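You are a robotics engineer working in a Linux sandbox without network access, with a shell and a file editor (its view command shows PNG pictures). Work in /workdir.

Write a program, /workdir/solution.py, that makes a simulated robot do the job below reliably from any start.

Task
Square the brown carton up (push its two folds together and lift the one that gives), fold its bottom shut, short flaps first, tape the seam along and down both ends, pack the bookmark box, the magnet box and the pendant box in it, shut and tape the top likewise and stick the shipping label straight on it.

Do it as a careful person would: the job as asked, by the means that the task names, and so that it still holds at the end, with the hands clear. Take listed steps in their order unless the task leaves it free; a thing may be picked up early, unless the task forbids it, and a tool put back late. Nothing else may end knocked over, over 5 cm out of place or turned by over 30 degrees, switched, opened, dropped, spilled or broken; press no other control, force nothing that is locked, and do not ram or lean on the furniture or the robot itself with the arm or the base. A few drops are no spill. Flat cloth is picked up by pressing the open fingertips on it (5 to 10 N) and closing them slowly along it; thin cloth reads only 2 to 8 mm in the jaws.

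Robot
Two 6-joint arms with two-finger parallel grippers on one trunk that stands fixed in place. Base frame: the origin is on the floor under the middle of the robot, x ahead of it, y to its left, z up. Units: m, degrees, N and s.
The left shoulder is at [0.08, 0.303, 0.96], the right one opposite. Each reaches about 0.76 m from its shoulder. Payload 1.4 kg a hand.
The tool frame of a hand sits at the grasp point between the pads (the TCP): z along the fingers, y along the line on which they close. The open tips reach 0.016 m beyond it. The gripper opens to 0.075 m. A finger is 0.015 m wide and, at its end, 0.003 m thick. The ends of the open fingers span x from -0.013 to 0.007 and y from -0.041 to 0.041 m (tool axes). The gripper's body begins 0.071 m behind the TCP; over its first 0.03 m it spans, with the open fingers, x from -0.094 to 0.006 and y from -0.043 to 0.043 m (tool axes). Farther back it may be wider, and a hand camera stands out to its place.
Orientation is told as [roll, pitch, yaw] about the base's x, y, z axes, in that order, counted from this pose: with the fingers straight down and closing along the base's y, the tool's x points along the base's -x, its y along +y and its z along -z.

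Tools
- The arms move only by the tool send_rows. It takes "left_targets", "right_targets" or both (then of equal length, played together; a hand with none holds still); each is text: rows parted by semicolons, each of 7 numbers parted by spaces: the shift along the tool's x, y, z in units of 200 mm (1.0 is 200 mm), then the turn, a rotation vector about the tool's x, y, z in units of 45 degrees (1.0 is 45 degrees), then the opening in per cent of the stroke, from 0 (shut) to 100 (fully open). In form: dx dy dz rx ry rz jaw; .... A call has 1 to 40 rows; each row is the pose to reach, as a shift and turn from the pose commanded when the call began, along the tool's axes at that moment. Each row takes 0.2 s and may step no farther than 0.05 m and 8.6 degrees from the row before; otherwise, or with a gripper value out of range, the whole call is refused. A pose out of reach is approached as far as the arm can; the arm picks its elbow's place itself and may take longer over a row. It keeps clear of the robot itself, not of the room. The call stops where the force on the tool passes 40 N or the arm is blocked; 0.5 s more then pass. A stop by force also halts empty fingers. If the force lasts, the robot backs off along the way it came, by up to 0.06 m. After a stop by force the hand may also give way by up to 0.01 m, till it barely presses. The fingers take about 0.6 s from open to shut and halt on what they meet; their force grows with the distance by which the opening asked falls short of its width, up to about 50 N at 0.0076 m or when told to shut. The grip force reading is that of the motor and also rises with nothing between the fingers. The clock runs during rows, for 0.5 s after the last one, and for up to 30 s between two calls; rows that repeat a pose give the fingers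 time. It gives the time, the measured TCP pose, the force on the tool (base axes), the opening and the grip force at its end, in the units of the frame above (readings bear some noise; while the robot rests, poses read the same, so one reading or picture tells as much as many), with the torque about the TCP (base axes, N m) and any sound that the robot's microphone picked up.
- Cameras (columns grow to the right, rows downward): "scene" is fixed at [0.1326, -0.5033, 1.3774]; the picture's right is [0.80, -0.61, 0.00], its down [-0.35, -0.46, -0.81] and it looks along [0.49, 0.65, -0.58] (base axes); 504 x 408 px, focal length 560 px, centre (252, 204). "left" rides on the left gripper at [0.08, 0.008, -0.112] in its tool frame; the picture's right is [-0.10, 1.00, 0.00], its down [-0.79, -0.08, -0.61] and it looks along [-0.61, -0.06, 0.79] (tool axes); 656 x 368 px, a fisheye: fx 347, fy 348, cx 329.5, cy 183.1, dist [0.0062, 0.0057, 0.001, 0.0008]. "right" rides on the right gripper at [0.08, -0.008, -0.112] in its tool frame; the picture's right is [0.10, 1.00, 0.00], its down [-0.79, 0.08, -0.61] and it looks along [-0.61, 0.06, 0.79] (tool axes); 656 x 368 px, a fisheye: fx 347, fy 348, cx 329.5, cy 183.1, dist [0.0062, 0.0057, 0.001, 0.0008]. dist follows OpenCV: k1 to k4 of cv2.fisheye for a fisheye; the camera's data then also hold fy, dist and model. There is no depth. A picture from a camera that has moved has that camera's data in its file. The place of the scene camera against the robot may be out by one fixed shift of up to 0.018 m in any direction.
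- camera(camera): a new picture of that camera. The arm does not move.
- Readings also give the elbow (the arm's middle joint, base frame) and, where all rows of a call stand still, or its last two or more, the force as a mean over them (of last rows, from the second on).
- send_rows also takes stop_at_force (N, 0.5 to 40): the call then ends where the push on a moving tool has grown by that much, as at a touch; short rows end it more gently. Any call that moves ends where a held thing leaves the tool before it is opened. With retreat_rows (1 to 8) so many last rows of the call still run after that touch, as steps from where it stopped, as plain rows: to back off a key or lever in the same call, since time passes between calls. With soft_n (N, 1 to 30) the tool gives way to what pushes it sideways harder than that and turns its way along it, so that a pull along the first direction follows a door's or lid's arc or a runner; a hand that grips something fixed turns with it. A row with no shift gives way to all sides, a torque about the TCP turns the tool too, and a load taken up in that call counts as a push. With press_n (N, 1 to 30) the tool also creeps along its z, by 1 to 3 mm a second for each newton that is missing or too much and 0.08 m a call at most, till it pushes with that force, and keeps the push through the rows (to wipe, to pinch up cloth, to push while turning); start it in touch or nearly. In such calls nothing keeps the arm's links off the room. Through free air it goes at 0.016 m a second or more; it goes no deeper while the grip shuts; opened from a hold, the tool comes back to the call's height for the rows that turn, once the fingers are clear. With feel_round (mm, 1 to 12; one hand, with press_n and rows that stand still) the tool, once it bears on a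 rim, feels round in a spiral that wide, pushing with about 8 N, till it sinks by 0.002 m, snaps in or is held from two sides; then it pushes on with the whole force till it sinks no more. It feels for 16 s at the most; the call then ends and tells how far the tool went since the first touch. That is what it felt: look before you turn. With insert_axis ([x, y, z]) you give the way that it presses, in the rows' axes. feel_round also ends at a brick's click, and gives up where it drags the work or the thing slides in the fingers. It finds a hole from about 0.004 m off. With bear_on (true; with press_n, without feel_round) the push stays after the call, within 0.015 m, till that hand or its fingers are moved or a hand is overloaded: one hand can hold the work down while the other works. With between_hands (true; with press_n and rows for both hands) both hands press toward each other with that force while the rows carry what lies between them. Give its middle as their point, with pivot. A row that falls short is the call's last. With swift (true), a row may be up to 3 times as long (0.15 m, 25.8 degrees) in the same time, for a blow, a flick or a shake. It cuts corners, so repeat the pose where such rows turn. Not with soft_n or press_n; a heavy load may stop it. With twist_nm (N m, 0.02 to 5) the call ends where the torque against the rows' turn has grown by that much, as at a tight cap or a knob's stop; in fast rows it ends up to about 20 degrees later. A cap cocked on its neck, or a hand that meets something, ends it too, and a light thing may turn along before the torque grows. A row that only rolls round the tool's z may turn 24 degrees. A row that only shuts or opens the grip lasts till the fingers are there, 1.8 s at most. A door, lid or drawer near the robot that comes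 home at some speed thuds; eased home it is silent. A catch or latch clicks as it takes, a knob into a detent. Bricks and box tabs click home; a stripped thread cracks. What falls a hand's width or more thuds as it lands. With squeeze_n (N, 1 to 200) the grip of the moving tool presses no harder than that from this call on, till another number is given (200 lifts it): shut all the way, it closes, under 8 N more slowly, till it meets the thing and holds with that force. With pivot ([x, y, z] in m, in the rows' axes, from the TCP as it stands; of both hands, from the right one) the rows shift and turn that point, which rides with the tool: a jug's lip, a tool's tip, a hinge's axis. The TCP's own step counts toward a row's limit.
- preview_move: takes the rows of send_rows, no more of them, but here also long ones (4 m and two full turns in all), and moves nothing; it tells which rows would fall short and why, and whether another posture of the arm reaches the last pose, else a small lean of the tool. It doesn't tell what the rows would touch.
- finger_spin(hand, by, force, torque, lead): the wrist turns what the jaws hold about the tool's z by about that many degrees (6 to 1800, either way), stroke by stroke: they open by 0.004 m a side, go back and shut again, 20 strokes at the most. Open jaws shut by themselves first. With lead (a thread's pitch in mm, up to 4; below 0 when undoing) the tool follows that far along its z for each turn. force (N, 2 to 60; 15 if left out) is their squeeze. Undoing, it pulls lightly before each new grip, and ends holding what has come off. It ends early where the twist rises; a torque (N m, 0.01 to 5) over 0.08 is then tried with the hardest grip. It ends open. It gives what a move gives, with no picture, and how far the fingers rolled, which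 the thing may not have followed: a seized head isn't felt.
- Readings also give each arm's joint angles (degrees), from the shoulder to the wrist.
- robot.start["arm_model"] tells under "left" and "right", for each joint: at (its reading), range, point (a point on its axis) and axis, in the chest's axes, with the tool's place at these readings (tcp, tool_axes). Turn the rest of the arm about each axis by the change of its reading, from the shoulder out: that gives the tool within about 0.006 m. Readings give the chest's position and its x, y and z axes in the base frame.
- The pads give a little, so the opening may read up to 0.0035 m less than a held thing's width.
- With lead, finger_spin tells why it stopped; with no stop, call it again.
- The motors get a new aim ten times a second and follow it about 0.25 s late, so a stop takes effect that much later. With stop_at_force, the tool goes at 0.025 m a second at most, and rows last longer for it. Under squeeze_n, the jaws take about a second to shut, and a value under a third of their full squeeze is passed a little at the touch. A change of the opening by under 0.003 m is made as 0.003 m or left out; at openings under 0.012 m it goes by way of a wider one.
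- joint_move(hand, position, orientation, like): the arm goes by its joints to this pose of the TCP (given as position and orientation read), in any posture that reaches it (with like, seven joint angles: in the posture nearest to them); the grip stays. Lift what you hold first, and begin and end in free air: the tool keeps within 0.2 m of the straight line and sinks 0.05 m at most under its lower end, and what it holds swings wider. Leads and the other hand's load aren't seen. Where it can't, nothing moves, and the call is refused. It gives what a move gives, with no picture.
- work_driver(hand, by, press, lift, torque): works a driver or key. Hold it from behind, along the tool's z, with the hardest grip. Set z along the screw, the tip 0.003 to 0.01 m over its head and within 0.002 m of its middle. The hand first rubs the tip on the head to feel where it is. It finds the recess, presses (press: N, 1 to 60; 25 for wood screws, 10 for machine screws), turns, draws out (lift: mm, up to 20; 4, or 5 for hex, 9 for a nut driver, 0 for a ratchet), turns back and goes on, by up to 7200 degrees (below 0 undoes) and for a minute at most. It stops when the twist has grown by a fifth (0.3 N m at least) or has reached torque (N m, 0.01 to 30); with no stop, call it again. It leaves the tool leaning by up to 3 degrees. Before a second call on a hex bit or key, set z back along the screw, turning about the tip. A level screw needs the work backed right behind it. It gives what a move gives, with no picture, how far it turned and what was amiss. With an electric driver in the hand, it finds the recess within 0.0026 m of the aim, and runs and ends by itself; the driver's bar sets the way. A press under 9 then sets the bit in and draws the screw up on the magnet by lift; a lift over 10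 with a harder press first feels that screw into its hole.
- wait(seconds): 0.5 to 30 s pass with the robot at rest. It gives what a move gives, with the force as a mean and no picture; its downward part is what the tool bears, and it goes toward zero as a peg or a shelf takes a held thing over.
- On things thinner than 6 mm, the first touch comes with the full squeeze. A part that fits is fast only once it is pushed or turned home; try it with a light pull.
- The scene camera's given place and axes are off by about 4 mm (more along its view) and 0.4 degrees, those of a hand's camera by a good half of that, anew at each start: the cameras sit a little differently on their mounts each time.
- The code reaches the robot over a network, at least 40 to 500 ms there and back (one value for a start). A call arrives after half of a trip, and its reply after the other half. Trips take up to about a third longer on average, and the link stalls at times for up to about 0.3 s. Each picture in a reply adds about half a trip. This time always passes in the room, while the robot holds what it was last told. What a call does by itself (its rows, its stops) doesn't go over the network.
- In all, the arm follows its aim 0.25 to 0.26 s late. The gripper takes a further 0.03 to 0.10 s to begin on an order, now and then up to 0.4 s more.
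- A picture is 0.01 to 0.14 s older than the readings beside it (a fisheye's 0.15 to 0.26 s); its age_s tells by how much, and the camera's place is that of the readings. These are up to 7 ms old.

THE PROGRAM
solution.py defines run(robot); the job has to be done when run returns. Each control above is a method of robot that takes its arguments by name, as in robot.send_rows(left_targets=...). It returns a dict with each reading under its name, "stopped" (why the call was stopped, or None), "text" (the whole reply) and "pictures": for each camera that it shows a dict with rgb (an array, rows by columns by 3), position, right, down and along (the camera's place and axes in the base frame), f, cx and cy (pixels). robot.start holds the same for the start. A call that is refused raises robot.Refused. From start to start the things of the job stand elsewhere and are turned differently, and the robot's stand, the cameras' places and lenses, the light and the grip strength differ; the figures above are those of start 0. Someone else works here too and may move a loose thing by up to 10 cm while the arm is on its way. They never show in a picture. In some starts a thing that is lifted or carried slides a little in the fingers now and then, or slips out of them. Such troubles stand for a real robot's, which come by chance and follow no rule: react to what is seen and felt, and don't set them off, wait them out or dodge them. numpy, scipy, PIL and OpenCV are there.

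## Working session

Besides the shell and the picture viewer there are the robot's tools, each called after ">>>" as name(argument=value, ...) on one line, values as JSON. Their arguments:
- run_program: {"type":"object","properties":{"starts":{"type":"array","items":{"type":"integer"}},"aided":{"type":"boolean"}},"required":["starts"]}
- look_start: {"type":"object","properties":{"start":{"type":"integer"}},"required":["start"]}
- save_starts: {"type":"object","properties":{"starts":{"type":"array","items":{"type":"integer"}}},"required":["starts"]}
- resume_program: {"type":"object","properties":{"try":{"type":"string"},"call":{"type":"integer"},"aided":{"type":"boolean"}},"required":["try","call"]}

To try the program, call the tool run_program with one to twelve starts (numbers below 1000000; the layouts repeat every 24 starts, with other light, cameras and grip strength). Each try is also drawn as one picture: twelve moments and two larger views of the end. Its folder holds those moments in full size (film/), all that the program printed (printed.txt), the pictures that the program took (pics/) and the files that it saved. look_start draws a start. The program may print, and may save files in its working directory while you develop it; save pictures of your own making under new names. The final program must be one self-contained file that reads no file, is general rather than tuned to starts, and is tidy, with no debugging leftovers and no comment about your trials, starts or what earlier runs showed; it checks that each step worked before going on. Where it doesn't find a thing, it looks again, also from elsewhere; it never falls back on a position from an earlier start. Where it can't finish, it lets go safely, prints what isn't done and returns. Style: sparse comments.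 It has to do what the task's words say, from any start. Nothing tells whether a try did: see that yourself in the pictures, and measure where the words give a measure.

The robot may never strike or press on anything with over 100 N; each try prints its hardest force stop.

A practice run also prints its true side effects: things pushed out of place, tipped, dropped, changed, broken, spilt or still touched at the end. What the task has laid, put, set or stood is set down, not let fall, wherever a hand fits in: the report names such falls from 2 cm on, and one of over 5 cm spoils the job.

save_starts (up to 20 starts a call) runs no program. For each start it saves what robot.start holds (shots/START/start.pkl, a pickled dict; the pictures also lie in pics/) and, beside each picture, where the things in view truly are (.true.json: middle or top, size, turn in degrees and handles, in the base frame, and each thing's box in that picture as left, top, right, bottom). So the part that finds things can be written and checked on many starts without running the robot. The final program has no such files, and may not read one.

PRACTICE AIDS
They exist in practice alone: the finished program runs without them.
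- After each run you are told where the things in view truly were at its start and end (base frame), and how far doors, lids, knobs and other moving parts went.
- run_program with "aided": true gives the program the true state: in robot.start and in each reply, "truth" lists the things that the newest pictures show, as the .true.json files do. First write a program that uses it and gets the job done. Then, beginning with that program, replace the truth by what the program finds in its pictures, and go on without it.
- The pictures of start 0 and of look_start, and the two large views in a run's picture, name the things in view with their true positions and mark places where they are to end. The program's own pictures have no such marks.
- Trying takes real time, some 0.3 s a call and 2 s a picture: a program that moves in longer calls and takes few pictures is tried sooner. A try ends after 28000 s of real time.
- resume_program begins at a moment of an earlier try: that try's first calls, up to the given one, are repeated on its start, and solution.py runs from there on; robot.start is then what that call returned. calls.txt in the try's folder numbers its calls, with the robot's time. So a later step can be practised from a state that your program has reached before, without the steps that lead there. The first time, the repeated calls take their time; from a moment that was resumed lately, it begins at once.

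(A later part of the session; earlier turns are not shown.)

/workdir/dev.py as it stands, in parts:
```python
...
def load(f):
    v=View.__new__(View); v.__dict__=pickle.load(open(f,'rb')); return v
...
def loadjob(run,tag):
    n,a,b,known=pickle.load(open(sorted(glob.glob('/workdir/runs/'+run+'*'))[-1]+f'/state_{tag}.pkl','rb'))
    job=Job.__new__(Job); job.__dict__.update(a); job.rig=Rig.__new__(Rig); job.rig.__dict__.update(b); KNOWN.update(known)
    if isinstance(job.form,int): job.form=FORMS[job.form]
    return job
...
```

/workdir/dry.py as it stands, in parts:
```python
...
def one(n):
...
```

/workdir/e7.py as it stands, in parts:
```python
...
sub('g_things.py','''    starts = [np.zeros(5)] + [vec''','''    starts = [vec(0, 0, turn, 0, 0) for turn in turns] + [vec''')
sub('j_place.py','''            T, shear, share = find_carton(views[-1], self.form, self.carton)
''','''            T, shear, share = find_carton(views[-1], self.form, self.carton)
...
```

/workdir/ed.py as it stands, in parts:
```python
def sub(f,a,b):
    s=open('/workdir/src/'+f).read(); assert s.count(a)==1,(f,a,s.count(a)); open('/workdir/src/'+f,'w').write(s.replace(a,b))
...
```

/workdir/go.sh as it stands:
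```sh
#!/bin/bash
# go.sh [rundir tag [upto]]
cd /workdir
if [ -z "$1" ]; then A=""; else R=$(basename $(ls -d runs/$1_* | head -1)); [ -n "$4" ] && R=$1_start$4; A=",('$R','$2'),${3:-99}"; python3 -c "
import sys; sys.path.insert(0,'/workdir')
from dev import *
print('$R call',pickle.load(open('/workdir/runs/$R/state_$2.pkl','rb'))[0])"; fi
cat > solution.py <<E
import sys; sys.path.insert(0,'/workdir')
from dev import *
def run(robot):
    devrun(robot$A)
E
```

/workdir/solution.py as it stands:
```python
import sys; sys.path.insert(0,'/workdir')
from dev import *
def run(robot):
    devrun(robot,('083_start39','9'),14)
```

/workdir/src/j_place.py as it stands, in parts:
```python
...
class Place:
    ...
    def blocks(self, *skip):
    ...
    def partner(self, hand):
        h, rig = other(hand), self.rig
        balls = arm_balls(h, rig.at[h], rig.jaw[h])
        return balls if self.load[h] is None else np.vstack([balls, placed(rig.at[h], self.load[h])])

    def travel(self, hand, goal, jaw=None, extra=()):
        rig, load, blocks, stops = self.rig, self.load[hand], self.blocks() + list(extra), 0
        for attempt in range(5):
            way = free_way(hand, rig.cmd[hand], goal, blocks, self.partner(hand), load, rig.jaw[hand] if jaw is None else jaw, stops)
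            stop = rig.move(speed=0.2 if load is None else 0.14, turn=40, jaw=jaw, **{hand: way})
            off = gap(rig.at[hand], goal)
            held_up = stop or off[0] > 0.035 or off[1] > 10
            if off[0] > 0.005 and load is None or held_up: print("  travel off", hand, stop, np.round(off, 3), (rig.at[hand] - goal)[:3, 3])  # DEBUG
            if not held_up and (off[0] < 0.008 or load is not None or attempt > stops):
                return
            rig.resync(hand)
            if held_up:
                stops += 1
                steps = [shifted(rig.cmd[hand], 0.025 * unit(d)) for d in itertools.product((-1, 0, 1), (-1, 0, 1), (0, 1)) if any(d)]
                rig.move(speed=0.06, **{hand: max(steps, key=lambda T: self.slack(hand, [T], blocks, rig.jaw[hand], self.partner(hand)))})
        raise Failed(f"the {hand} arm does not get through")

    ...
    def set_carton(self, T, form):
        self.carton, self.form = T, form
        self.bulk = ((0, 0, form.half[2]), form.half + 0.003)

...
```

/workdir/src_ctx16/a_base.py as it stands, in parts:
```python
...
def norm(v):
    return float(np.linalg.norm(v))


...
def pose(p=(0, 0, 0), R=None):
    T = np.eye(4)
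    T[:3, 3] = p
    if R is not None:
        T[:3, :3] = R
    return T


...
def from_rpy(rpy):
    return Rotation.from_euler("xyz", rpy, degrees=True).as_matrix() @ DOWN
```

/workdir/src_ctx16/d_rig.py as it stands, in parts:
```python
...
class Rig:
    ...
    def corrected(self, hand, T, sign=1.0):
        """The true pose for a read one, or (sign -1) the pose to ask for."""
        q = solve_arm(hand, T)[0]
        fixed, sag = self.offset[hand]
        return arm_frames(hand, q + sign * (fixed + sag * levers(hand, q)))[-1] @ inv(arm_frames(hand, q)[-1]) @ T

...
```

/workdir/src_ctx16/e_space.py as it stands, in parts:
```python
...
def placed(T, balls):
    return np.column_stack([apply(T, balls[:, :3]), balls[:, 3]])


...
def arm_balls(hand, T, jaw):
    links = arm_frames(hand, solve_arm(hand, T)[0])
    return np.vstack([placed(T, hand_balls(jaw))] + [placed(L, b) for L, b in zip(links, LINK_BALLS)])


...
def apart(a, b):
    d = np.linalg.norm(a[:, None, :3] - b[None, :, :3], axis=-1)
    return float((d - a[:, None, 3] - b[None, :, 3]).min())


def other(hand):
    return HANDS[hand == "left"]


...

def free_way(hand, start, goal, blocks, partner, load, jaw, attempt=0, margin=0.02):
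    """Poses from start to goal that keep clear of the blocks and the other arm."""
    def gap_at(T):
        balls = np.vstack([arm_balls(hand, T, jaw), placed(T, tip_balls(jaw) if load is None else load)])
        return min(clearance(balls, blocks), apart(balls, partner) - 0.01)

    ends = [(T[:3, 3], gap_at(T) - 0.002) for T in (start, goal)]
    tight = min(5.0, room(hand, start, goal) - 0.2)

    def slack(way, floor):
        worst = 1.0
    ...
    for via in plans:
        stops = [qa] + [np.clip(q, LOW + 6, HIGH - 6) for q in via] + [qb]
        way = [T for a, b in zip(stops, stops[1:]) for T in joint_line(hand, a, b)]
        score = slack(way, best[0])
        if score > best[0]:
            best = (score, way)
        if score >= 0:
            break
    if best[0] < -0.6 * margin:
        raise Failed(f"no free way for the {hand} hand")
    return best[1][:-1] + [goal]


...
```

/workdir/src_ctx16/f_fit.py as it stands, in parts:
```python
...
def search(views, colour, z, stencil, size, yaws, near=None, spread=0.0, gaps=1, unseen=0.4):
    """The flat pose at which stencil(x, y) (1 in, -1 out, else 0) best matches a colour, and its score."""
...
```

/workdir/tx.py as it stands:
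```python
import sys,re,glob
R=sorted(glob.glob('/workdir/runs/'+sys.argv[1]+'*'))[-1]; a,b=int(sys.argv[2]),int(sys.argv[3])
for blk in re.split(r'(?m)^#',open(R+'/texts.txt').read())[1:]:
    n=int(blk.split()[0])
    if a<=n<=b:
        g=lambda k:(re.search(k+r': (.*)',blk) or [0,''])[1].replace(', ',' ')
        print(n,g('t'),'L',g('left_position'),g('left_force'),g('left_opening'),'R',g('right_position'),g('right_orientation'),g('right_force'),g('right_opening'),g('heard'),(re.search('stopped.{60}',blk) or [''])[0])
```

```bash
cd /workdir; python3 tx.py 086_start39 539 551 | cut -c1-230; grep -l "meet the other arm" runs/0[678]*/log.txt | while read f; do echo -n "$f:$(grep -c 'meet the other arm' $f) "; done; cat > t83.py <<'E'
from dev import *
import re
job=loadjob('086_start39',10); rig=job.rig
for blk in re.split(r'(?m)^#',open('runs/086_start39/texts.txt').read())[1:]:
    n=int(blk.split()[0])
    if not 540<=n<=551: continue
    g=lambda k:eval(re.search(k+r': (.*)',blk)[1])
    R={h:pose(g(h+'_position'),from_rpy(g(h+'_orientation'))) for h in HANDS}
    for name,P in (('read',R),('true',{h:rig.corrected(h,R[h]) for h in HANDS})):
        a,b=arm_balls('left',P['left'],0),arm_balls('right',P['right'],0.022)
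        d=np.linalg.norm(a[:,None,:3]-b[None,:,:3],axis=-1)-a[:,None,3]-b[None,:,3]
        i,j=np.unravel_index(d.argmin(),d.shape)
        print(n,name,'%.0f'%(d.min()*1000),i,j,len(a),end=' | ')
    print(g('left_joint angles'))
E
python3 t83.py
```

```text
539 1005.3 L [0.4111 0.2289 1.1654] [0.9 0.0 0.8] 0.0 R [0.4265 -0.1705 1.0335] [-38.9 -86.3 33.2] [-0.7 -1.3 6.0] 0.0218 rip 
540 1010.8 L [0.4109 0.2292 1.1656] [1.0 0.0 0.2] 0.0 R [0.4471 0.0088 1.0208] [-87.2 -55.2 82.2] [-1.0 -2.6 3.9] 0.0218 rip rip rip 
541 1016.1 L [0.4109 0.2292 1.1656] [0.3 -1.3 -0.2] 0.0 R [0.4627 0.1417 0.9224] [-89.7 -12.2 84.8] [-0.8 -4.0 1.9] 0.0218 rip rip 
542 1018.8 L [0.41 -0.0516 1.024] [-3.4 0.8 -1.8] 0.0 R [0.4626 0.1418 0.9224] [-89.7 -12.2 84.8] [-2.4 -2.7 1.7] 0.0218  
543 1020.1 L [0.4108 -0.0351 1.039] [-2.0 0.5 -2.2] 0.0 R [0.4625 0.1418 0.9224] [-89.7 -12.2 84.8] [-0.5 -3.7 0.9] 0.0218  
544 1021.8 L [0.3813 -0.0807 1.0715] [-0.9 0.7 0.4] 0.0 R [0.4625 0.1418 0.9224] [-89.7 -12.2 84.8] [-1.6 -3.2 2.8] 0.0218  
545 1023.1 L [0.4013 -0.0657 1.0712] [-1.3 0.6 -1.9] 0.0 R [0.4625 0.1418 0.9224] [-89.7 -12.2 84.8] [-1.5 -4.3 2.2] 0.0218  
546 1026.0 L [0.3765 -0.1014 1.0738] [1.5 -1.2 -0.1] 0.0 R [0.4624 0.1418 0.9224] [-89.7 -12.2 84.8] [-1.7 -2.3 0.6] 0.0218  
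547 1027.3 L [0.3958 -0.0838 1.0732] [-3.7 1.4 -1.8] 0.0 R [0.4624 0.1419 0.9224] [-89.7 -12.2 84.8] [-1.3 -3.8 2.0] 0.0218  
548 1030.3 L [0.3698 -0.0982 1.0793] [0.8 0.4 1.4] 0.0 R [0.4624 0.1419 0.9224] [-89.7 -12.2 84.8] [-0.7 -3.1 1.9] 0.0218  
549 1031.6 L [0.3898 -0.0823 1.0788] [-3.0 2.6 -2.1] 0.0 R [0.4624 0.1419 0.9224] [-89.7 -12.2 84.8] [-1.9 -3.9 1.3] 0.0218  
550 1036.5 L [0.3743 -0.1144 0.894] [-2.5 2.4 -0.4] 0.0 R [0.4624 0.1419 0.9224] [-89.7 -12.2 84.8] [-1.5 -3.0 2.4] 0.0218  
551 1038.8 L [0.373 -0.1097 0.863] [-0.6 1.3 11.7] 0.0 R [0.4624 0.1419 0.9224] [-89.7 -12.2 84.8] [-1.2 -3.0 1.7] 0.0218  
runs/064_start19/log.txt:5 runs/065_start32/log.txt:2 runs/068_start32/log.txt:4 runs/083_start32/log.txt:4 runs/086_start39/log.txt:4 540 read 143 20 55 56 | 540 true 141 8 36 56 | [11.7, -9.8, 0.0, 83.7, 53.4, 90.2, -1.9]
541 read 133 7 55 56 | 541 true 128 7 55 56 | [11.7, -9.8, 0.0, 83.7, 53.4, 90.2, -1.9]
542 read 34 7 48 56 | 542 true 51 7 48 56 | [37.9, 29.3, 0.0, 63.7, 54.0, 77.0, 35.8]
543 read 41 7 48 56 | 543 true 57 7 48 56 | [36.1, 28.0, 0.0, 62.1, 57.7, 76.0, 34.6]
544 read 25 7 47 56 | 544 true 41 7 47 56 | [41.5, 27.4, 0.0, 58.5, 56.7, 74.8, 41.6]
545 read 45 7 48 56 | 545 true 59 7 48 56 | [38.3, 29.1, 0.0, 55.9, 58.2, 72.8, 38.9]
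546 read 23 7 47 56 | 546 true 40 7 47 56 | [43.1, 29.9, 0.0, 55.2, 56.4, 73.2, 43.7]
547 read 41 7 47 56 | 547 true 58 7 47 56 | [39.7, 30.7, 0.0, 54.1, 57.4, 71.3, 41.2]
548 read 18 7 47 56 | 548 true 34 7 47 56 | [43.1, 27.4, 0.0, 58.2, 55.1, 72.6, 43.9]
549 read 37 7 47 56 | 549 true 53 7 47 56 | [39.9, 29.0, 0.0, 55.7, 57.0, 71.2, 41.6]
550 read 48 46 49 56 | 550 true 44 44 55 56 | [44.4, 50.2, 0.0, 56.1, 55.8, 73.8, 45.3]
551 read 41 49 48 56 | 551 true 41 45 55 56 | [44.4, 51.5, 0.0, 60.3, 51.9, 74.8, 45.3]
```

```bash
cd /workdir && grep -B1 "meet the other arm" runs/083_start32/log.txt | cut -c1-170 | head -12; python3 - <<'E'
from ed import *
sub('j_place.py','''        h, rig = other(hand), self.rig
        balls = arm_balls(h, rig.at[h], rig.jaw[h])
''','''        """The other arm: where it is, and where the robot takes it to be from this one."""
        h, rig = other(hand), self.rig
        balls = np.vstack([arm_balls(h, rig.at[h], rig.jaw[h]),
                           arm_balls(h, rig.read[h], rig.jaw[h]) + (rig.at[hand] - rig.read[hand])[:, 3]])
''')
sub('j_place.py','''rig.jaw[hand] if jaw is None else jaw, stops)''','''rig.jaw[hand] if jaw is None else jaw, stops)''')
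sub('e_space.py','''load, jaw, attempt=0, margin=0.02):
    """Poses from start to goal that keep clear of the blocks and the other arm."""
''','''load, jaw, attempt):
    """Poses from start to goal that keep clear of the blocks and the other arm."""
    margin = 0.02 + 0.01 * attempt

''')
sub('e_space.py','''    if best[0] < -0.6 * margin:''','''    if best[0] < 0.008 - margin:''')
E
grep -n "free_way" src/*.py dry.py; cat > t84.py <<'E'
from dev import *
import re
job=loadjob('086_start39',10); rig=job.rig; P={}
for blk in re.split(r'(?m)^#',open('runs/086_start39/texts.txt').read())[1:]:
    n=int(blk.split()[0]); g=lambda k:eval(re.search(k+r': (.*)',blk)[1])
    P[n]={h:pose(g(h+'_position'),from_rpy(g(h+'_orientation'))) for h in HANDS}
for h in HANDS: rig.read[h]=P[541][h]; rig.at[h]=rig.corrected(h,rig.read[h])
rig.jaw={'left':0,'right':0}; job.load['right']=placed(inv(WORKING),GUN_BALLS); job.gun=None; job.set_carton(job.carton,SHUT)
for att in (0,1,2):
    t=time.time(); way=free_way('left',rig.at['left'],rig.corrected('left',P[550]['left']),job.blocks(),job.partner('left'),None,0,att)
    print(att,'%.1fs'%(time.time()-t),[int(1000*apart(arm_balls('left',rig.corrected('left',T,-1),0),arm_balls('right',rig.read['right'],0))) for T in way])
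E
python3 t84.py
```

```text
     roll [-93.  -0. 109.] [ 3.344 -0.59   5.4  ] rip, rip, rip, riprip, rip
   !#541 {'left hand out of reach, approached as far as the arm can': 'row 22 (row 22: the arm would meet the other arm; short by 0.038 m and 8.0 degrees)'}
  travel off left out of reach [ 0.268 62.738] [-0.053 -0.061  0.255]
   !#543 {'left hand out of reach, approached as far as the arm can': 'row 11 (row 11: the arm would meet the other arm; short by 0.024 m and 4.0 degrees)'}
  travel off left out of reach [ 0.213 41.64 ] [-0.019 -0.021  0.211]
   !#545 {'left hand out of reach, approached as far as the arm can': 'row 18 (row 18: the arm would meet the other arm; short by 0.031 m and 5.0 degrees)'}
  travel off left out of reach [ 0.253 49.2  ] [-0.016 -0.035  0.25 ]
   !#547 {'left hand out of reach, approached as far as the arm can': 'row 4 (row 4: the arm would meet the other arm; short by 0.022 m and 2.0 degrees)'}
src/e_space.py:73:def free_way(hand, start, goal, blocks, partner, load, jaw, attempt):
src/j_place.py:95:            way = free_way(hand, rig.cmd[hand], goal, blocks, self.partner(hand), load, rig.jaw[hand] if jaw is None else jaw, stops)
0 0.0s [121, 111, 104, 101, 102, 93, 77, 63, 52, 40, 32, 30, 35, 43, 55, 48]
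1 0.2s [147, 162, 168, 169, 170, 171, 170, 168, 167, 165, 164, 159, 155, 153, 154, 155, 144, 133, 123, 115, 105, 96, 88, 82, 78, 62, 50, 40, 36, 38, 42, 47, 56, 48]
2 0.2s [134, 136, 140, 145, 152, 161, 158, 154, 152, 151, 142, 134, 127, 120, 115, 111, 108, 107, 85, 68, 58, 56, 57, 60, 48]
```

```bash
cd /workdir; ./go.sh; timeout 500 python3 dry.py 1 15 2>&1 | tail -5 | cut -c1-200
```

```text
 1 cpu 11 sim 257 calls 102 <lambda>:517 seal:342 tape:261 first_half:209 true_roller:133 KeyError('red tape gun')
15 cpu 12 sim 259 calls 102 <lambda>:517 seal:342 tape:261 first_half:209 true_roller:133 KeyError('red tape gun')
```

```bash
cd /workdir && cat >> dev.py <<'E'
_tr=true_roller
def true_roller(job):
    try: return _tr(job)
    except KeyError: return 'no truth'
E
timeout 500 python3 dry.py 1 15 2>&1 | tail -5 | cut -c1-200
```

```text
 1 cpu 11 sim 259 calls 103 <lambda>:517 seal:342 tape:261 first_half:213 meet_wall:44 roll:45 roll:187 TypeError('taping() takes from 4 to 6 positional arguments but 7 were given')
15 cpu 12 sim 261 calls 103 <lambda>:517 seal:342 tape:261 first_half:213 meet_wall:44 roll:45 roll:187 TypeError('taping() takes from 4 to 6 positional arguments but 7 were given')
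```

>>> run_program(starts=[73,66,54,55,57,59,60,61], aided=true)

```text
start 73: the program ran to its end; ended at 1128 s after 678 calls; force stops 0; side effects: none; picture: runs/087_start73/film.png
truly, at the start (base frame, m): brown carton middle [0.359, -0.075, 0.742], turned -83.0 degrees; bookmark box middle [0.398, 0.344, 0.751], turned 74.0 degrees; brown carton inside top [0.315, -0.081, 0.818], turned -83.0 degrees; magnet box middle [0.403, 0.149, 0.755], turned -177.0 degrees; pendant box middle [0.579, -0.071, 0.757], turned 59.0 degrees; shipping label middle [0.54, 0.128, 0.815], turned -110.0 degrees; brown carton left bottom flap middle [0.27, -0.051, 0.748], turned to 0.0 degrees (shut 90.0, open 0.0); brown carton front bottom flap middle [0.271, -0.087, 0.742], turned to 0.0 degrees (shut 90.0, open 0.0); brown carton left wall middle [0.354, -0.04, 0.748], turned to 2.0 degrees (shut 90.0, open 0.0); brown carton back bottom flap middle [0.29, -0.235, 0.751], turned to 0.0 degrees (shut 90.0, open 0.0); brown carton back wall middle [0.378, -0.224, 0.751], turned to 178.0 degrees (shut 90.0, open 0.0); brown carton left top flap middle [0.439, -0.029, 0.748], turned to 0.0 degrees (shut 90.0, open 0.0); brown carton front top flap middle [0.447, -0.064, 0.742], turned to 0.0 degrees (shut 90.0, open 0.0); label feeder middle [0.564, 0.119, 0.777], turned -110.0 degrees; brown carton back top flap middle [0.466, -0.212, 0.751], turned to 0.0 degrees (shut 90.0, open 0.0)
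truly, at the end (base frame, m): brown carton middle [0.505, -0.142, 0.792], turned -93.0 degrees; shipping label middle [0.398, -0.145, 0.845], turned 178.0 degrees; brown carton right top flap middle [0.423, -0.212, 0.839], turned to 90.0 degrees (shut 90.0, open 0.0); brown carton back top flap middle [0.389, -0.138, 0.843], turned to 90.3 degrees (shut 90.0, open 0.0); brown carton right wall middle [0.421, -0.25, 0.792], turned to 88.6 degrees (shut 90.0, open 0.0); brown carton front top flap middle [0.467, -0.139, 0.843], turned to 90.1 degrees (shut 90.0, open 0.0); brown carton back wall middle [0.351, -0.136, 0.792], turned to 91.4 degrees (shut 90.0, open 0.0); brown carton left top flap middle [0.433, -0.065, 0.839], turned to 90.0 degrees (shut 90.0, open 0.0); red tape gun middle [0.44, -0.446, 0.769], turned -9.0 degrees; brown carton left wall middle [0.435, -0.027, 0.792], turned to 88.6 degrees (shut 90.0, open 0.0); label feeder middle [0.564, 0.119, 0.777], turned -110.0 degrees
truly, parts that move: brown carton left bottom flap turns from 90 (shut) to 0 (open) degrees: 0 at the start, 0 to 140.9 on the way, 89.7 at the end; brown carton front bottom flap turns from 90 (shut) to 0 (open) degrees: 0 at the start, 0 to 90.3 on the way, 90.3 at the end; brown carton left wall turns from 90 (shut) to 0 (open) degrees: 2 at the start, 2 to 135 on the way, 88.6 at the end; brown carton back bottom flap turns from 90 (shut) to 0 (open) degrees: 0 at the start, 0 to 90.3 on the way, 90 at the end; brown carton back wall turns from 90 (shut) to 0 (open) degrees: 178 at the start, 45 to 178 on the way, 91.4 at the end; brown carton left top flap turns from 90 (shut) to 0 (open) degrees: 0 at the start, 0 to 138.5 on the way, 90 at the end; brown carton front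 top flap turns from 90 (shut) to 0 (open) degrees: 0 at the start, -0.2 to 90.2 on the way, 90.1 at the end; brown carton back top flap turns from 90 (shut) to 0 (open) degrees: 0 at the start, 0 to 90.3 on the way, 90.3 at the end

start 66: the program ran to its end; ended at 279 s after 158 calls; force stops 0; side effects: none; picture: runs/087_start66/film.png
truly, at the start (base frame, m): brown carton middle [0.446, -0.099, 0.742], turned -74.0 degrees; bookmark box middle [0.443, 0.173, 0.751], turned 104.0 degrees; brown carton inside top [0.404, -0.111, 0.818], turned -74.0 degrees; magnet box middle [0.319, 0.195, 0.755], turned -89.0 degrees; pendant box middle [0.604, 0.066, 0.757], turned -29.0 degrees; shipping label middle [0.591, 0.194, 0.815], turned -93.0 degrees; brown carton left bottom flap middle [0.355, -0.089, 0.748], turned to 0.0 degrees (shut 90.0, open 0.0); brown carton front bottom flap middle [0.361, -0.124, 0.742], turned to 0.0 degrees (shut 90.0, open 0.0); brown carton left wall middle [0.437, -0.065, 0.748], turned to 2.0 degrees (shut 90.0, open 0.0); brown carton back bottom flap middle [0.403, -0.267, 0.751], turned to 0.0 degrees (shut 90.0, open 0.0); brown carton right bottom flap middle [0.417, -0.3, 0.744], turned to -0.0 degrees (shut 90.0, open 0.0); brown carton back wall middle [0.488, -0.243, 0.751], turned to 178.0 degrees (shut 90.0, open 0.0); brown carton left top flap middle [0.518, -0.041, 0.748], turned to 0.0 degrees (shut 90.0, open 0.0); brown carton front top flap middle [0.532, -0.074, 0.742], turned to 0.0 degrees (shut 90.0, open 0.0); brown carton right wall middle [0.498, -0.277, 0.744], turned to 2.0 degrees (shut 90.0, open 0.0); brown carton back top flap middle [0.574, -0.218, 0.751], turned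 to 0.0 degrees (shut 90.0, open 0.0)
truly, at the end (base frame, m): brown carton middle [0.446, -0.099, 0.742], turned -74.0 degrees; bookmark box middle [0.443, 0.173, 0.751], turned 104.0 degrees; brown carton inside top [0.404, -0.111, 0.818], turned -74.0 degrees; magnet box middle [0.319, 0.195, 0.755], turned -89.0 degrees; pendant box middle [0.312, -0.337, 0.757], turned 179.0 degrees; shipping label middle [0.591, 0.194, 0.815], turned -93.0 degrees; brown carton back bottom flap middle [0.403, -0.267, 0.751], turned to 0.0 degrees (shut 90.0, open 0.0); brown carton back wall middle [0.488, -0.243, 0.751], turned to 178.0 degrees (shut 90.0, open 0.0); brown carton left bottom flap middle [0.355, -0.089, 0.748], turned to 0.0 degrees (shut 90.0, open 0.0); brown carton right bottom flap middle [0.417, -0.3, 0.744], turned to -0.0 degrees (shut 90.0, open 0.0); brown carton front bottom flap middle [0.361, -0.124, 0.742], turned to 0.0 degrees (shut 90.0, open 0.0); brown carton right wall middle [0.498, -0.277, 0.744], turned to 2.0 degrees (shut 90.0, open 0.0); brown carton left wall middle [0.437, -0.065, 0.748], turned to 2.0 degrees (shut 90.0, open 0.0); brown carton back top flap middle [0.574, -0.218, 0.751], turned to 0.0 degrees (shut 90.0, open 0.0); brown carton left top flap middle [0.518, -0.041, 0.748], turned to 0.0 degrees (shut 90.0, open 0.0); red tape gun middle [0.422, -0.489, 0.769], turned 39.0 degrees
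truly, parts that move: brown carton left bottom flap turns from 90 (shut) to 0 (open) degrees: 0 at the start, 0 to 0 on the way, 0 at the end; brown carton front bottom flap turns from 90 (shut) to 0 (open) degrees: 0 at the start, 0 to 0 on the way, 0 at the end; brown carton left wall turns from 90 (shut) to 0 (open) degrees: 2 at the start, 2 to 2 on the way, 2 at the end; brown carton back bottom flap turns from 90 (shut) to 0 (open) degrees: 0 at the start, 0 to 0 on the way, 0 at the end; brown carton right bottom flap turns from 90 (shut) to 0 (open) degrees: -0 at the start, -0 to -0 on the way, -0 at the end; brown carton back wall turns from 90 (shut) to 0 (open) degrees: 178 at the start, 178 to 178 on the way, 178 at the end; brown carton left top flap turns from 90 (shut) to 0 (open) degrees: 0 at the start, 0 to 0 on the way, 0 at the end; brown carton front top flap turns from 90 (shut) to 0 (open) degrees: 0 at the start, 0 to 0 on the way, 0 at the end

start 54: the program ran to its end; ended at 716 s after 402 calls; force stops 0; side effects: none; picture: runs/087_start54/film.png
truly, at the start (base frame, m): brown carton middle [0.463, -0.002, 0.742], turned -78.0 degrees; bookmark box middle [0.568, 0.233, 0.751], turned -91.0 degrees; brown carton inside top [0.419, -0.012, 0.818], turned -78.0 degrees; magnet box middle [0.447, 0.265, 0.755], turned 39.0 degrees; pendant box middle [0.676, -0.068, 0.757], turned 87.0 degrees; shipping label middle [0.728, 0.212, 0.815], turned -67.0 degrees; brown carton back bottom flap middle [0.408, -0.168, 0.751], turned to 0.0 degrees (shut 90.0, open 0.0); brown carton front bottom flap middle [0.376, -0.021, 0.742], turned to 0.0 degrees (shut 90.0, open 0.0); brown carton left bottom flap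 middle [0.372, 0.014, 0.748], turned to 0.0 degrees (shut 90.0, open 0.0); brown carton right bottom flap middle [0.419, -0.201, 0.744], turned to -0.0 degrees (shut 90.0, open 0.0); brown carton back wall middle [0.494, -0.149, 0.751], turned to 178.0 degrees (shut 90.0, open 0.0); brown carton left wall middle [0.455, 0.032, 0.748], turned to 2.0 degrees (shut 90.0, open 0.0); brown carton right wall middle [0.502, -0.183, 0.744], turned to 2.0 degrees (shut 90.0, open 0.0); brown carton back top flap middle [0.581, -0.13, 0.751], turned to 0.0 degrees (shut 90.0, open 0.0); brown carton front top flap middle [0.549, 0.017, 0.742], turned to 0.0 degrees (shut 90.0, open 0.0); brown carton left top flap middle [0.538, 0.05, 0.748], turned to 0.0 degrees (shut 90.0, open 0.0)
truly, at the end (base frame, m): brown carton middle [0.485, -0.134, 0.895], turned -78.0 degrees; bookmark box middle [0.441, 0.09, 0.751], turned -15.0 degrees; brown carton inside top [0.529, -0.125, 0.819], turned -78.0 degrees; magnet box middle [0.447, 0.265, 0.755], turned 39.0 degrees; pendant box middle [0.455, -0.36, 0.757], turned 59.0 degrees; shipping label middle [0.728, 0.212, 0.815], turned -67.0 degrees; brown carton left wall middle [0.463, -0.027, 0.818], turned to 87.9 degrees (shut 90.0, open 0.0); brown carton left top flap middle [0.38, -0.044, 0.818], turned to -0.0 degrees (shut 90.0, open 0.0); brown carton left bottom flap middle [0.516, -0.055, 0.82], turned to 90.0 degrees (shut 90.0, open 0.0); brown carton front bottom flap middle [0.534, -0.123, 0.857], turned to 90.3 degrees (shut 90.0, open 0.0); brown carton back bottom flap middle [0.535, -0.129, 0.78], turned to 90.2 degrees (shut 90.0, open 0.0); brown carton back wall middle [0.486, -0.139, 0.742], turned to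 92.1 degrees (shut 90.0, open 0.0); brown carton front top flap middle [0.398, -0.152, 0.894], turned to 1.6 degrees (shut 90.0, open 0.0); brown carton back top flap middle [0.399, -0.157, 0.743], turned to 1.3 degrees (shut 90.0, open 0.0); brown carton right wall middle [0.508, -0.246, 0.819], turned to 87.9 degrees (shut 90.0, open 0.0); label feeder middle [0.752, 0.221, 0.777], turned -67.0 degrees
truly, parts that move: brown carton back bottom flap turns from 90 (shut) to 0 (open) degrees: 0 at the start, 0 to 90.3 on the way, 90.2 at the end; brown carton front bottom flap turns from 90 (shut) to 0 (open) degrees: 0 at the start, 0 to 90.3 on the way, 90.3 at the end; brown carton left bottom flap turns from 90 (shut) to 0 (open) degrees: 0 at the start, 0 to 143.5 on the way, 90 at the end; brown carton right bottom flap turns from 90 (shut) to 0 (open) degrees: -0 at the start, -0 to 145.5 on the way, 90 at the end; brown carton back wall turns from 90 (shut) to 0 (open) degrees: 178 at the start, 45 to 178 on the way, 92.1 at the end; brown carton left wall turns from 90 (shut) to 0 (open) degrees: 2 at the start, 2 to 135 on the way, 87.9 at the end; brown carton right wall turns from 90 (shut) to 0 (open) degrees: 2 at the start, 2 to 135 on the way, 87.9 at the end; brown carton back top flap turns from 90 (shut) to 0 (open) degrees: 0 at the start, -0.9 to 1.8 on the way, 1.3 at the end

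start 55: the program ran to its end; ended at 1069 s after 592 calls; force stops 0; side effects: none; picture: runs/087_start55/film.png
truly, at the start (base frame, m): brown carton middle [0.463, -0.038, 0.742], turned -65.0 degrees; bookmark box middle [0.497, 0.217, 0.751], turned -86.0 degrees; brown carton inside top [0.423, -0.056, 0.818], turned -65.0 degrees; magnet box middle [0.415, 0.173, 0.755], turned -87.0 degrees; pendant box middle [0.624, 0.085, 0.757], turned -85.0 degrees; shipping label middle [0.593, 0.274, 0.815], turned -87.0 degrees; brown carton left bottom flap middle [0.371, -0.041, 0.748], turned to 0.0 degrees (shut 90.0, open 0.0); brown carton front bottom flap middle [0.383, -0.075, 0.742], turned to 0.0 degrees (shut 90.0, open 0.0); brown carton left wall middle [0.449, -0.006, 0.748], turned to 2.0 degrees (shut 90.0, open 0.0); brown carton left top flap middle [0.526, 0.03, 0.748], turned to 0.0 degrees (shut 90.0, open 0.0); brown carton back bottom flap middle [0.445, -0.211, 0.751], turned to 0.0 degrees (shut 90.0, open 0.0); label feeder middle [0.619, 0.275, 0.777], turned -87.0 degrees; brown carton front top flap middle [0.544, -0.001, 0.742], turned to 0.0 degrees (shut 90.0, open 0.0); brown carton right bottom flap middle [0.463, -0.241, 0.744], turned to -0.0 degrees (shut 90.0, open 0.0); brown carton back wall middle [0.526, -0.174, 0.751], turned to 178.0 degrees (shut 90.0, open 0.0); brown carton right wall middle [0.541, -0.206, 0.744], turned to 2.0 degrees (shut 90.0, open 0.0)
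truly, at the end (base frame, m): brown carton middle [0.511, -0.13, 0.792], turned -92.0 degrees; shipping label middle [0.404, -0.134, 0.845], turned 179.0 degrees; brown carton right top flap middle [0.431, -0.202, 0.839], turned to 90.0 degrees (shut 90.0, open 0.0); brown carton back top flap middle [0.395, -0.129, 0.843], turned to 90.3 degrees (shut 90.0, open 0.0); brown carton right wall middle [0.43, -0.24, 0.792], turned to 88.8 degrees (shut 90.0, open 0.0); brown carton front top flap middle [0.473, -0.128, 0.843], turned to 90.2 degrees (shut 90.0, open 0.0); brown carton back wall middle [0.357, -0.128, 0.792], turned to 91.2 degrees (shut 90.0, open 0.0); brown carton left top flap middle [0.437, -0.055, 0.839], turned to 90.0 degrees (shut 90.0, open 0.0); label feeder middle [0.619, 0.275, 0.777], turned -87.0 degrees; brown carton left wall middle [0.437, -0.017, 0.792], turned to 88.8 degrees (shut 90.0, open 0.0); red tape gun middle [0.586, -0.428, 0.769], turned 15.0 degrees
truly, parts that move: brown carton left bottom flap turns from 90 (shut) to 0 (open) degrees: 0 at the start, 0 to 139.5 on the way, 89.7 at the end; brown carton front bottom flap turns from 90 (shut) to 0 (open) degrees: 0 at the start, -2.3 to 90.3 on the way, 90 at the end; brown carton left wall turns from 90 (shut) to 0 (open) degrees: 2 at the start, 2 to 135 on the way, 88.8 at the end; brown carton left top flap turns from 90 (shut) to 0 (open) degrees: 0 at the start, -0.2 to 139.1 on the way, 90 at the end; brown carton back bottom flap turns from 90 (shut) to 0 (open) degrees: 0 at the start, -1.5 to 90.3 on the way, 90 at the end; brown carton front top flap turns from 90 (shut) to 0 (open) degrees: 0 at the start, -0.5 to 90.3 on the way, 90.2 at the end; brown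 carton right bottom flap turns from 90 (shut) to 0 (open) degrees: -0 at the start, -0 to 139.1 on the way, 89.8 at the end; brown carton back wall turns from 90 (shut) to 0 (open) degrees: 178 at the start, 45 to 178 on the way, 91.2 at the end

start 57: the program ran to its end; ended at 213 s after 147 calls; force stops 0; side effects: none; picture: runs/087_start57/film.png
truly, at the start (base frame, m): bookmark box middle [0.528, 0.163, 0.751], turned 90.0 degrees; brown carton inside top [0.487, -0.165, 0.818], turned -94.0 degrees; magnet box middle [0.43, 0.071, 0.755], turned -69.0 degrees; pendant box middle [0.714, -0.157, 0.757], turned -85.0 degrees; shipping label middle [0.685, 0.11, 0.815], turned -90.0 degrees; brown carton back bottom flap middle [0.433, -0.312, 0.751], turned to 0.0 degrees (shut 90.0, open 0.0); brown carton front bottom flap middle [0.443, -0.162, 0.742], turned to 0.0 degrees (shut 90.0, open 0.0); brown carton left bottom flap middle [0.449, -0.127, 0.748], turned to 0.0 degrees (shut 90.0, open 0.0); brown carton right bottom flap middle [0.435, -0.347, 0.744], turned to -0.0 degrees (shut 90.0, open 0.0); brown carton back wall middle [0.522, -0.317, 0.751], turned to 178.0 degrees (shut 90.0, open 0.0); brown carton left wall middle [0.534, -0.133, 0.748], turned to 2.0 degrees (shut 90.0, open 0.0); brown carton right wall middle [0.519, -0.353, 0.744], turned to 2.0 degrees (shut 90.0, open 0.0); brown carton back top flap middle [0.61, -0.323, 0.751], turned to 0.0 degrees (shut 90.0, open 0.0); brown carton front top flap middle [0.62, -0.174, 0.742], turned to 0.0 degrees (shut 90.0, open 0.0); brown carton left top flap middle [0.619, -0.138, 0.748], turned to 0.0 degrees (shut 90.0, open 0.0)
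truly, at the end (base frame, m): bookmark box middle [0.528, 0.163, 0.751], turned 90.0 degrees; brown carton inside top [0.487, -0.165, 0.818], turned -94.0 degrees; magnet box middle [0.43, 0.071, 0.755], turned -69.0 degrees; pendant box middle [0.446, 0.226, 0.757], turned -73.0 degrees; shipping label middle [0.685, 0.11, 0.815], turned -90.0 degrees; brown carton back bottom flap middle [0.433, -0.312, 0.751], turned to 0.0 degrees (shut 90.0, open 0.0); brown carton right bottom flap middle [0.435, -0.347, 0.744], turned to -0.0 degrees (shut 90.0, open 0.0); brown carton back wall middle [0.522, -0.317, 0.751], turned to 178.0 degrees (shut 90.0, open 0.0); brown carton right wall middle [0.519, -0.353, 0.744], turned to 2.0 degrees (shut 90.0, open 0.0); brown carton left bottom flap middle [0.449, -0.127, 0.748], turned to 0.0 degrees (shut 90.0, open 0.0); brown carton front bottom flap middle [0.443, -0.162, 0.742], turned to 0.0 degrees (shut 90.0, open 0.0); brown carton left wall middle [0.534, -0.133, 0.748], turned to 2.0 degrees (shut 90.0, open 0.0); brown carton back top flap middle [0.61, -0.323, 0.751], turned to 0.0 degrees (shut 90.0, open 0.0); brown carton right top flap middle [0.604, -0.358, 0.744], turned to -0.0 degrees (shut 90.0, open 0.0); brown carton left top flap middle [0.619, -0.138, 0.748], turned to 0.0 degrees (shut 90.0, open 0.0); brown carton front top flap middle [0.62, -0.174, 0.742], turned to 0.0 degrees (shut 90.0, open 0.0)
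truly, parts that move: brown carton back bottom flap turns from 90 (shut) to 0 (open) degrees: 0 at the start, 0 to 0 on the way, 0 at the end; brown carton front bottom flap turns from 90 (shut) to 0 (open) degrees: 0 at the start, 0 to 0 on the way, 0 at the end; brown carton left bottom flap turns from 90 (shut) to 0 (open) degrees: 0 at the start, 0 to 0 on the way, 0 at the end; brown carton right bottom flap turns from 90 (shut) to 0 (open) degrees: -0 at the start, -0 to -0 on the way, -0 at the end; brown carton back wall turns from 90 (shut) to 0 (open) degrees: 178 at the start, 178 to 178 on the way, 178 at the end; brown carton left wall turns from 90 (shut) to 0 (open) degrees: 2 at the start, 2 to 2 on the way, 2 at the end; brown carton right wall turns from 90 (shut) to 0 (open) degrees: 2 at the start, 2 to 2 on the way, 2 at the end; brown carton back top flap turns from 90 (shut) to 0 (open) degrees: 0 at the start, 0 to 0 on the way, 0 at the end

start 59: the program ran to its end; ended at 1094 s after 570 calls; force stops 1, the hardest at 48 N; side effects: none; picture: runs/087_start59/film.png
truly, at the start (base frame, m): brown carton middle [0.435, -0.055, 0.742], turned -90.0 degrees; bookmark box middle [0.45, 0.175, 0.751], turned -93.0 degrees; brown carton inside top [0.39, -0.055, 0.818], turned -90.0 degrees; magnet box middle [0.344, 0.24, 0.755], turned 9.0 degrees; pendant box middle [0.613, -0.103, 0.757], turned 92.0 degrees; shipping label middle [0.585, 0.16, 0.815], turned -90.0 degrees; brown carton front bottom flap middle [0.346, -0.055, 0.742], turned to 0.0 degrees (shut 90.0, open 0.0); brown carton back bottom flap middle [0.346, -0.205, 0.751], turned to 0.0 degrees (shut 90.0, open 0.0); brown carton left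 bottom flap middle [0.35, -0.02, 0.748], turned to 0.0 degrees (shut 90.0, open 0.0); brown carton right bottom flap middle [0.35, -0.24, 0.744], turned to -0.0 degrees (shut 90.0, open 0.0); brown carton back wall middle [0.435, -0.205, 0.751], turned to 178.0 degrees (shut 90.0, open 0.0); brown carton left wall middle [0.435, -0.02, 0.748], turned to 2.0 degrees (shut 90.0, open 0.0); brown carton right wall middle [0.435, -0.24, 0.744], turned to 2.0 degrees (shut 90.0, open 0.0); brown carton front top flap middle [0.524, -0.055, 0.742], turned to 0.0 degrees (shut 90.0, open 0.0); brown carton back top flap middle [0.524, -0.205, 0.751], turned to 0.0 degrees (shut 90.0, open 0.0); brown carton left top flap middle [0.52, -0.02, 0.748], turned to 0.0 degrees (shut 90.0, open 0.0)
truly, at the end (base frame, m): brown carton middle [0.512, -0.13, 0.792], turned -92.0 degrees; shipping label middle [0.404, -0.134, 0.845], turned 179.0 degrees; brown carton right top flap middle [0.431, -0.203, 0.839], turned to 90.0 degrees (shut 90.0, open 0.0); brown carton back top flap middle [0.396, -0.13, 0.843], turned to 90.3 degrees (shut 90.0, open 0.0); brown carton right wall middle [0.431, -0.241, 0.792], turned to 88.2 degrees (shut 90.0, open 0.0); brown carton front top flap middle [0.474, -0.129, 0.843], turned to 90.2 degrees (shut 90.0, open 0.0); brown carton back wall middle [0.358, -0.129, 0.792], turned to 91.8 degrees (shut 90.0, open 0.0); brown carton left top flap middle [0.439, -0.056, 0.839], turned to 90.0 degrees (shut 90.0, open 0.0); red tape gun middle [0.485, -0.465, 0.769], turned 2.0 degrees; brown carton left wall middle [0.439, -0.018, 0.792], turned to 88.2 degrees (shut 90.0, open 0.0); label feeder middle [0.611, 0.16, 0.777], turned -90.0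 degrees
truly, parts that move: brown carton front bottom flap turns from 90 (shut) to 0 (open) degrees: 0 at the start, 0 to 90.3 on the way, 90 at the end; brown carton back bottom flap turns from 90 (shut) to 0 (open) degrees: 0 at the start, 0 to 90.3 on the way, 90 at the end; brown carton left bottom flap turns from 90 (shut) to 0 (open) degrees: 0 at the start, 0 to 140.8 on the way, 89.7 at the end; brown carton right bottom flap turns from 90 (shut) to 0 (open) degrees: -0 at the start, -0 to 141.6 on the way, 89.7 at the end; brown carton back wall turns from 90 (shut) to 0 (open) degrees: 178 at the start, 45 to 178 on the way, 91.8 at the end; brown carton left wall turns from 90 (shut) to 0 (open) degrees: 2 at the start, 2 to 135 on the way, 88.2 at the end; brown carton right wall turns from 90 (shut) to 0 (open) degrees: 2 at the start, 2 to 135 on the way, 88.2 at the end; brown carton front top flap turns from 90 (shut) to 0 (open) degrees: 0 at the start, -0.3 to 90.3 on the way, 90.2 at the end

start 60: the program ran to its end; ended at 1197 s after 585 calls; force stops 0; side effects: none; picture: runs/087_start60/film.png
truly, at the start (base frame, m): brown carton middle [0.435, -0.005, 0.742], turned -90.0 degrees; bookmark box middle [0.373, 0.164, 0.751], turned -6.0 degrees; brown carton inside top [0.39, -0.005, 0.818], turned -90.0 degrees; magnet box middle [0.326, 0.285, 0.755], turned 40.0 degrees; pendant box middle [0.451, 0.324, 0.757], turned -140.0 degrees; shipping label middle [0.585, 0.21, 0.815], turned -90.0 degrees; brown carton front bottom flap middle [0.346, -0.005, 0.742], turned to 0.0 degrees (shut 90.0, open 0.0); brown carton left bottom flap middle [0.35, 0.03, 0.748], turned to 0.0 degrees (shut 90.0,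 open 0.0); brown carton back bottom flap middle [0.346, -0.155, 0.751], turned to 0.0 degrees (shut 90.0, open 0.0); brown carton left wall middle [0.435, 0.03, 0.748], turned to 2.0 degrees (shut 90.0, open 0.0); brown carton right bottom flap middle [0.35, -0.19, 0.744], turned to -0.0 degrees (shut 90.0, open 0.0); brown carton back wall middle [0.435, -0.155, 0.751], turned to 178.0 degrees (shut 90.0, open 0.0); brown carton right wall middle [0.435, -0.19, 0.744], turned to 2.0 degrees (shut 90.0, open 0.0); brown carton left top flap middle [0.52, 0.03, 0.748], turned to 0.0 degrees (shut 90.0, open 0.0); brown carton front top flap middle [0.524, -0.005, 0.742], turned to 0.0 degrees (shut 90.0, open 0.0); brown carton back top flap middle [0.524, -0.155, 0.751], turned to 0.0 degrees (shut 90.0, open 0.0)
truly, at the end (base frame, m): brown carton middle [0.511, -0.126, 0.792], turned -92.0 degrees; shipping label middle [0.406, -0.128, 0.845], turned 179.0 degrees; brown carton right top flap middle [0.431, -0.2, 0.839], turned to 90.0 degrees (shut 90.0, open 0.0); brown carton back top flap middle [0.396, -0.129, 0.843], turned to 90.3 degrees (shut 90.0, open 0.0); brown carton right wall middle [0.431, -0.239, 0.792], turned to 87.7 degrees (shut 90.0, open 0.0); brown carton front top flap middle [0.473, -0.125, 0.843], turned to 90.2 degrees (shut 90.0, open 0.0); brown carton back wall middle [0.358, -0.127, 0.792], turned to 92.3 degrees (shut 90.0, open 0.0); brown carton left top flap middle [0.438, -0.053, 0.839], turned to 90.0 degrees (shut 90.0, open 0.0); red tape gun middle [0.484, -0.416, 0.769], turned 2.0 degrees; brown carton left wall middle [0.438, -0.015, 0.792], turned to 87.7 degrees (shut 90.0, open 0.0); label feeder middle [0.611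, 0.21, 0.777], turned -90.0 degrees
truly, parts that move: brown carton front bottom flap turns from 90 (shut) to 0 (open) degrees: 0 at the start, -1.3 to 90.3 on the way, 90.2 at the end; brown carton left bottom flap turns from 90 (shut) to 0 (open) degrees: 0 at the start, 0 to 141.8 on the way, 89.7 at the end; brown carton back bottom flap turns from 90 (shut) to 0 (open) degrees: 0 at the start, -1.5 to 90.3 on the way, 90 at the end; brown carton left wall turns from 90 (shut) to 0 (open) degrees: 2 at the start, 2 to 135 on the way, 87.7 at the end; brown carton right bottom flap turns from 90 (shut) to 0 (open) degrees: -0 at the start, -0 to 140.6 on the way, 89.7 at the end; brown carton back wall turns from 90 (shut) to 0 (open) degrees: 178 at the start, 45 to 178 on the way, 92.3 at the end; brown carton right wall turns from 90 (shut) to 0 (open) degrees: 2 at the start, 2 to 135 on the way, 87.7 at the end; brown carton left top flap turns from 90 (shut) to 0 (open) degrees: 0 at the start, 0 to 144.1 on the way, 90 at the end

start 61: the program ran to its end; ended at 1045 s after 555 calls; force stops 0; side effects: none; picture: runs/087_start61/film.png
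truly, at the start (base frame, m): brown carton middle [0.418, -0.168, 0.742], turned -98.0 degrees; bookmark box middle [0.469, 0.026, 0.751], turned 7.0 degrees; brown carton inside top [0.374, -0.162, 0.818], turned -98.0 degrees; magnet box middle [0.397, 0.139, 0.755], turned 37.0 degrees; pendant box middle [0.674, -0.015, 0.757], turned -102.0 degrees; shipping label middle [0.595, 0.138, 0.815], turned -93.0 degrees; brown carton left bottom flap middle [0.339, -0.122, 0.748], turned to 0.0 degrees (shut 90.0, open 0.0); brown carton front bottom flap middle [0.33, -0.156, 0.742], turned to 0.0 degrees (shut 90.0, open 0.0); brown carton left wall middle [0.423, -0.133, 0.748], turned to 2.0 degrees (shut 90.0, open 0.0); brown carton back bottom flap middle [0.31, -0.305, 0.751], turned to 0.0 degrees (shut 90.0, open 0.0); brown carton back wall middle [0.398, -0.317, 0.751], turned to 178.0 degrees (shut 90.0, open 0.0); brown carton right bottom flap middle [0.309, -0.34, 0.744], turned to -0.0 degrees (shut 90.0, open 0.0); brown carton left top flap middle [0.507, -0.145, 0.748], turned to 0.0 degrees (shut 90.0, open 0.0); brown carton front top flap middle [0.506, -0.18, 0.742], turned to 0.0 degrees (shut 90.0, open 0.0); brown carton right wall middle [0.393, -0.352, 0.744], turned to 2.0 degrees (shut 90.0, open 0.0); label feeder middle [0.621, 0.136, 0.777], turned -93.0 degrees
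truly, at the end (base frame, m): brown carton middle [0.494, -0.129, 0.792], turned -98.0 degrees; bookmark box middle [0.468, -0.123, 0.758], turned -99.0 degrees; pendant box middle [0.419, -0.134, 0.794], turned 173.0 degrees; shipping label middle [0.595, 0.138, 0.815], turned -93.0 degrees; brown carton right top flap middle [0.407, -0.194, 0.84], turned to 88.1 degrees (shut 90.0, open 0.0); brown carton left wall middle [0.433, -0.01, 0.792], turned to 88.4 degrees (shut 90.0, open 0.0); brown carton left top flap middle [0.429, -0.048, 0.84], turned to 88.2 degrees (shut 90.0, open 0.0); brown carton back top flap middle [0.37, -0.116, 0.868], turned to 48.4 degrees (shut 90.0, open 0.0); brown carton front top flap middle [0.466, -0.125, 0.868], turned to 49.4 degrees (shut 90.0, open 0.0); brown carton right wall middle [0.402, -0.231, 0.792], turned to 88.4 degrees (shut 90.0, open 0.0); brown carton left bottom flap middle [0.429, -0.048, 0.745], turned to 89.7 degrees (shut 90.0, open 0.0); label feeder middle [0.621, 0.136, 0.777], turned -93.0 degrees; brown carton back wall middle [0.342, -0.112, 0.792], turned to 91.6 degrees (shut 90.0, open 0.0); red tape gun middle [0.503, -0.487, 0.789], turned 42.0 degrees
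truly, parts that move: brown carton left bottom flap turns from 90 (shut) to 0 (open) degrees: 0 at the start, 0 to 141.9 on the way, 89.7 at the end; brown carton front bottom flap turns from 90 (shut) to 0 (open) degrees: 0 at the start, 0 to 90.3 on the way, 90.1 at the end; brown carton left wall turns from 90 (shut) to 0 (open) degrees: 2 at the start, 2 to 135 on the way, 88.4 at the end; brown carton back bottom flap turns from 90 (shut) to 0 (open) degrees: 0 at the start, 0 to 90.3 on the way, 90.1 at the end; brown carton back wall turns from 90 (shut) to 0 (open) degrees: 178 at the start, 45 to 178 on the way, 91.6 at the end; brown carton right bottom flap turns from 90 (shut) to 0 (open) degrees: -0 at the start, -0 to 144.7 on the way, 89.7 at the end; brown carton left top flap turns from 90 (shut) to 0 (open) degrees: 0 at the start, 0 to 141 on the way, 88.2 at the end; brown carton front top flap turns from 90 (shut) to 0 (open) degrees: 0 at the start, -0.4 to 85.3 on the way, 49.4 at the end
```

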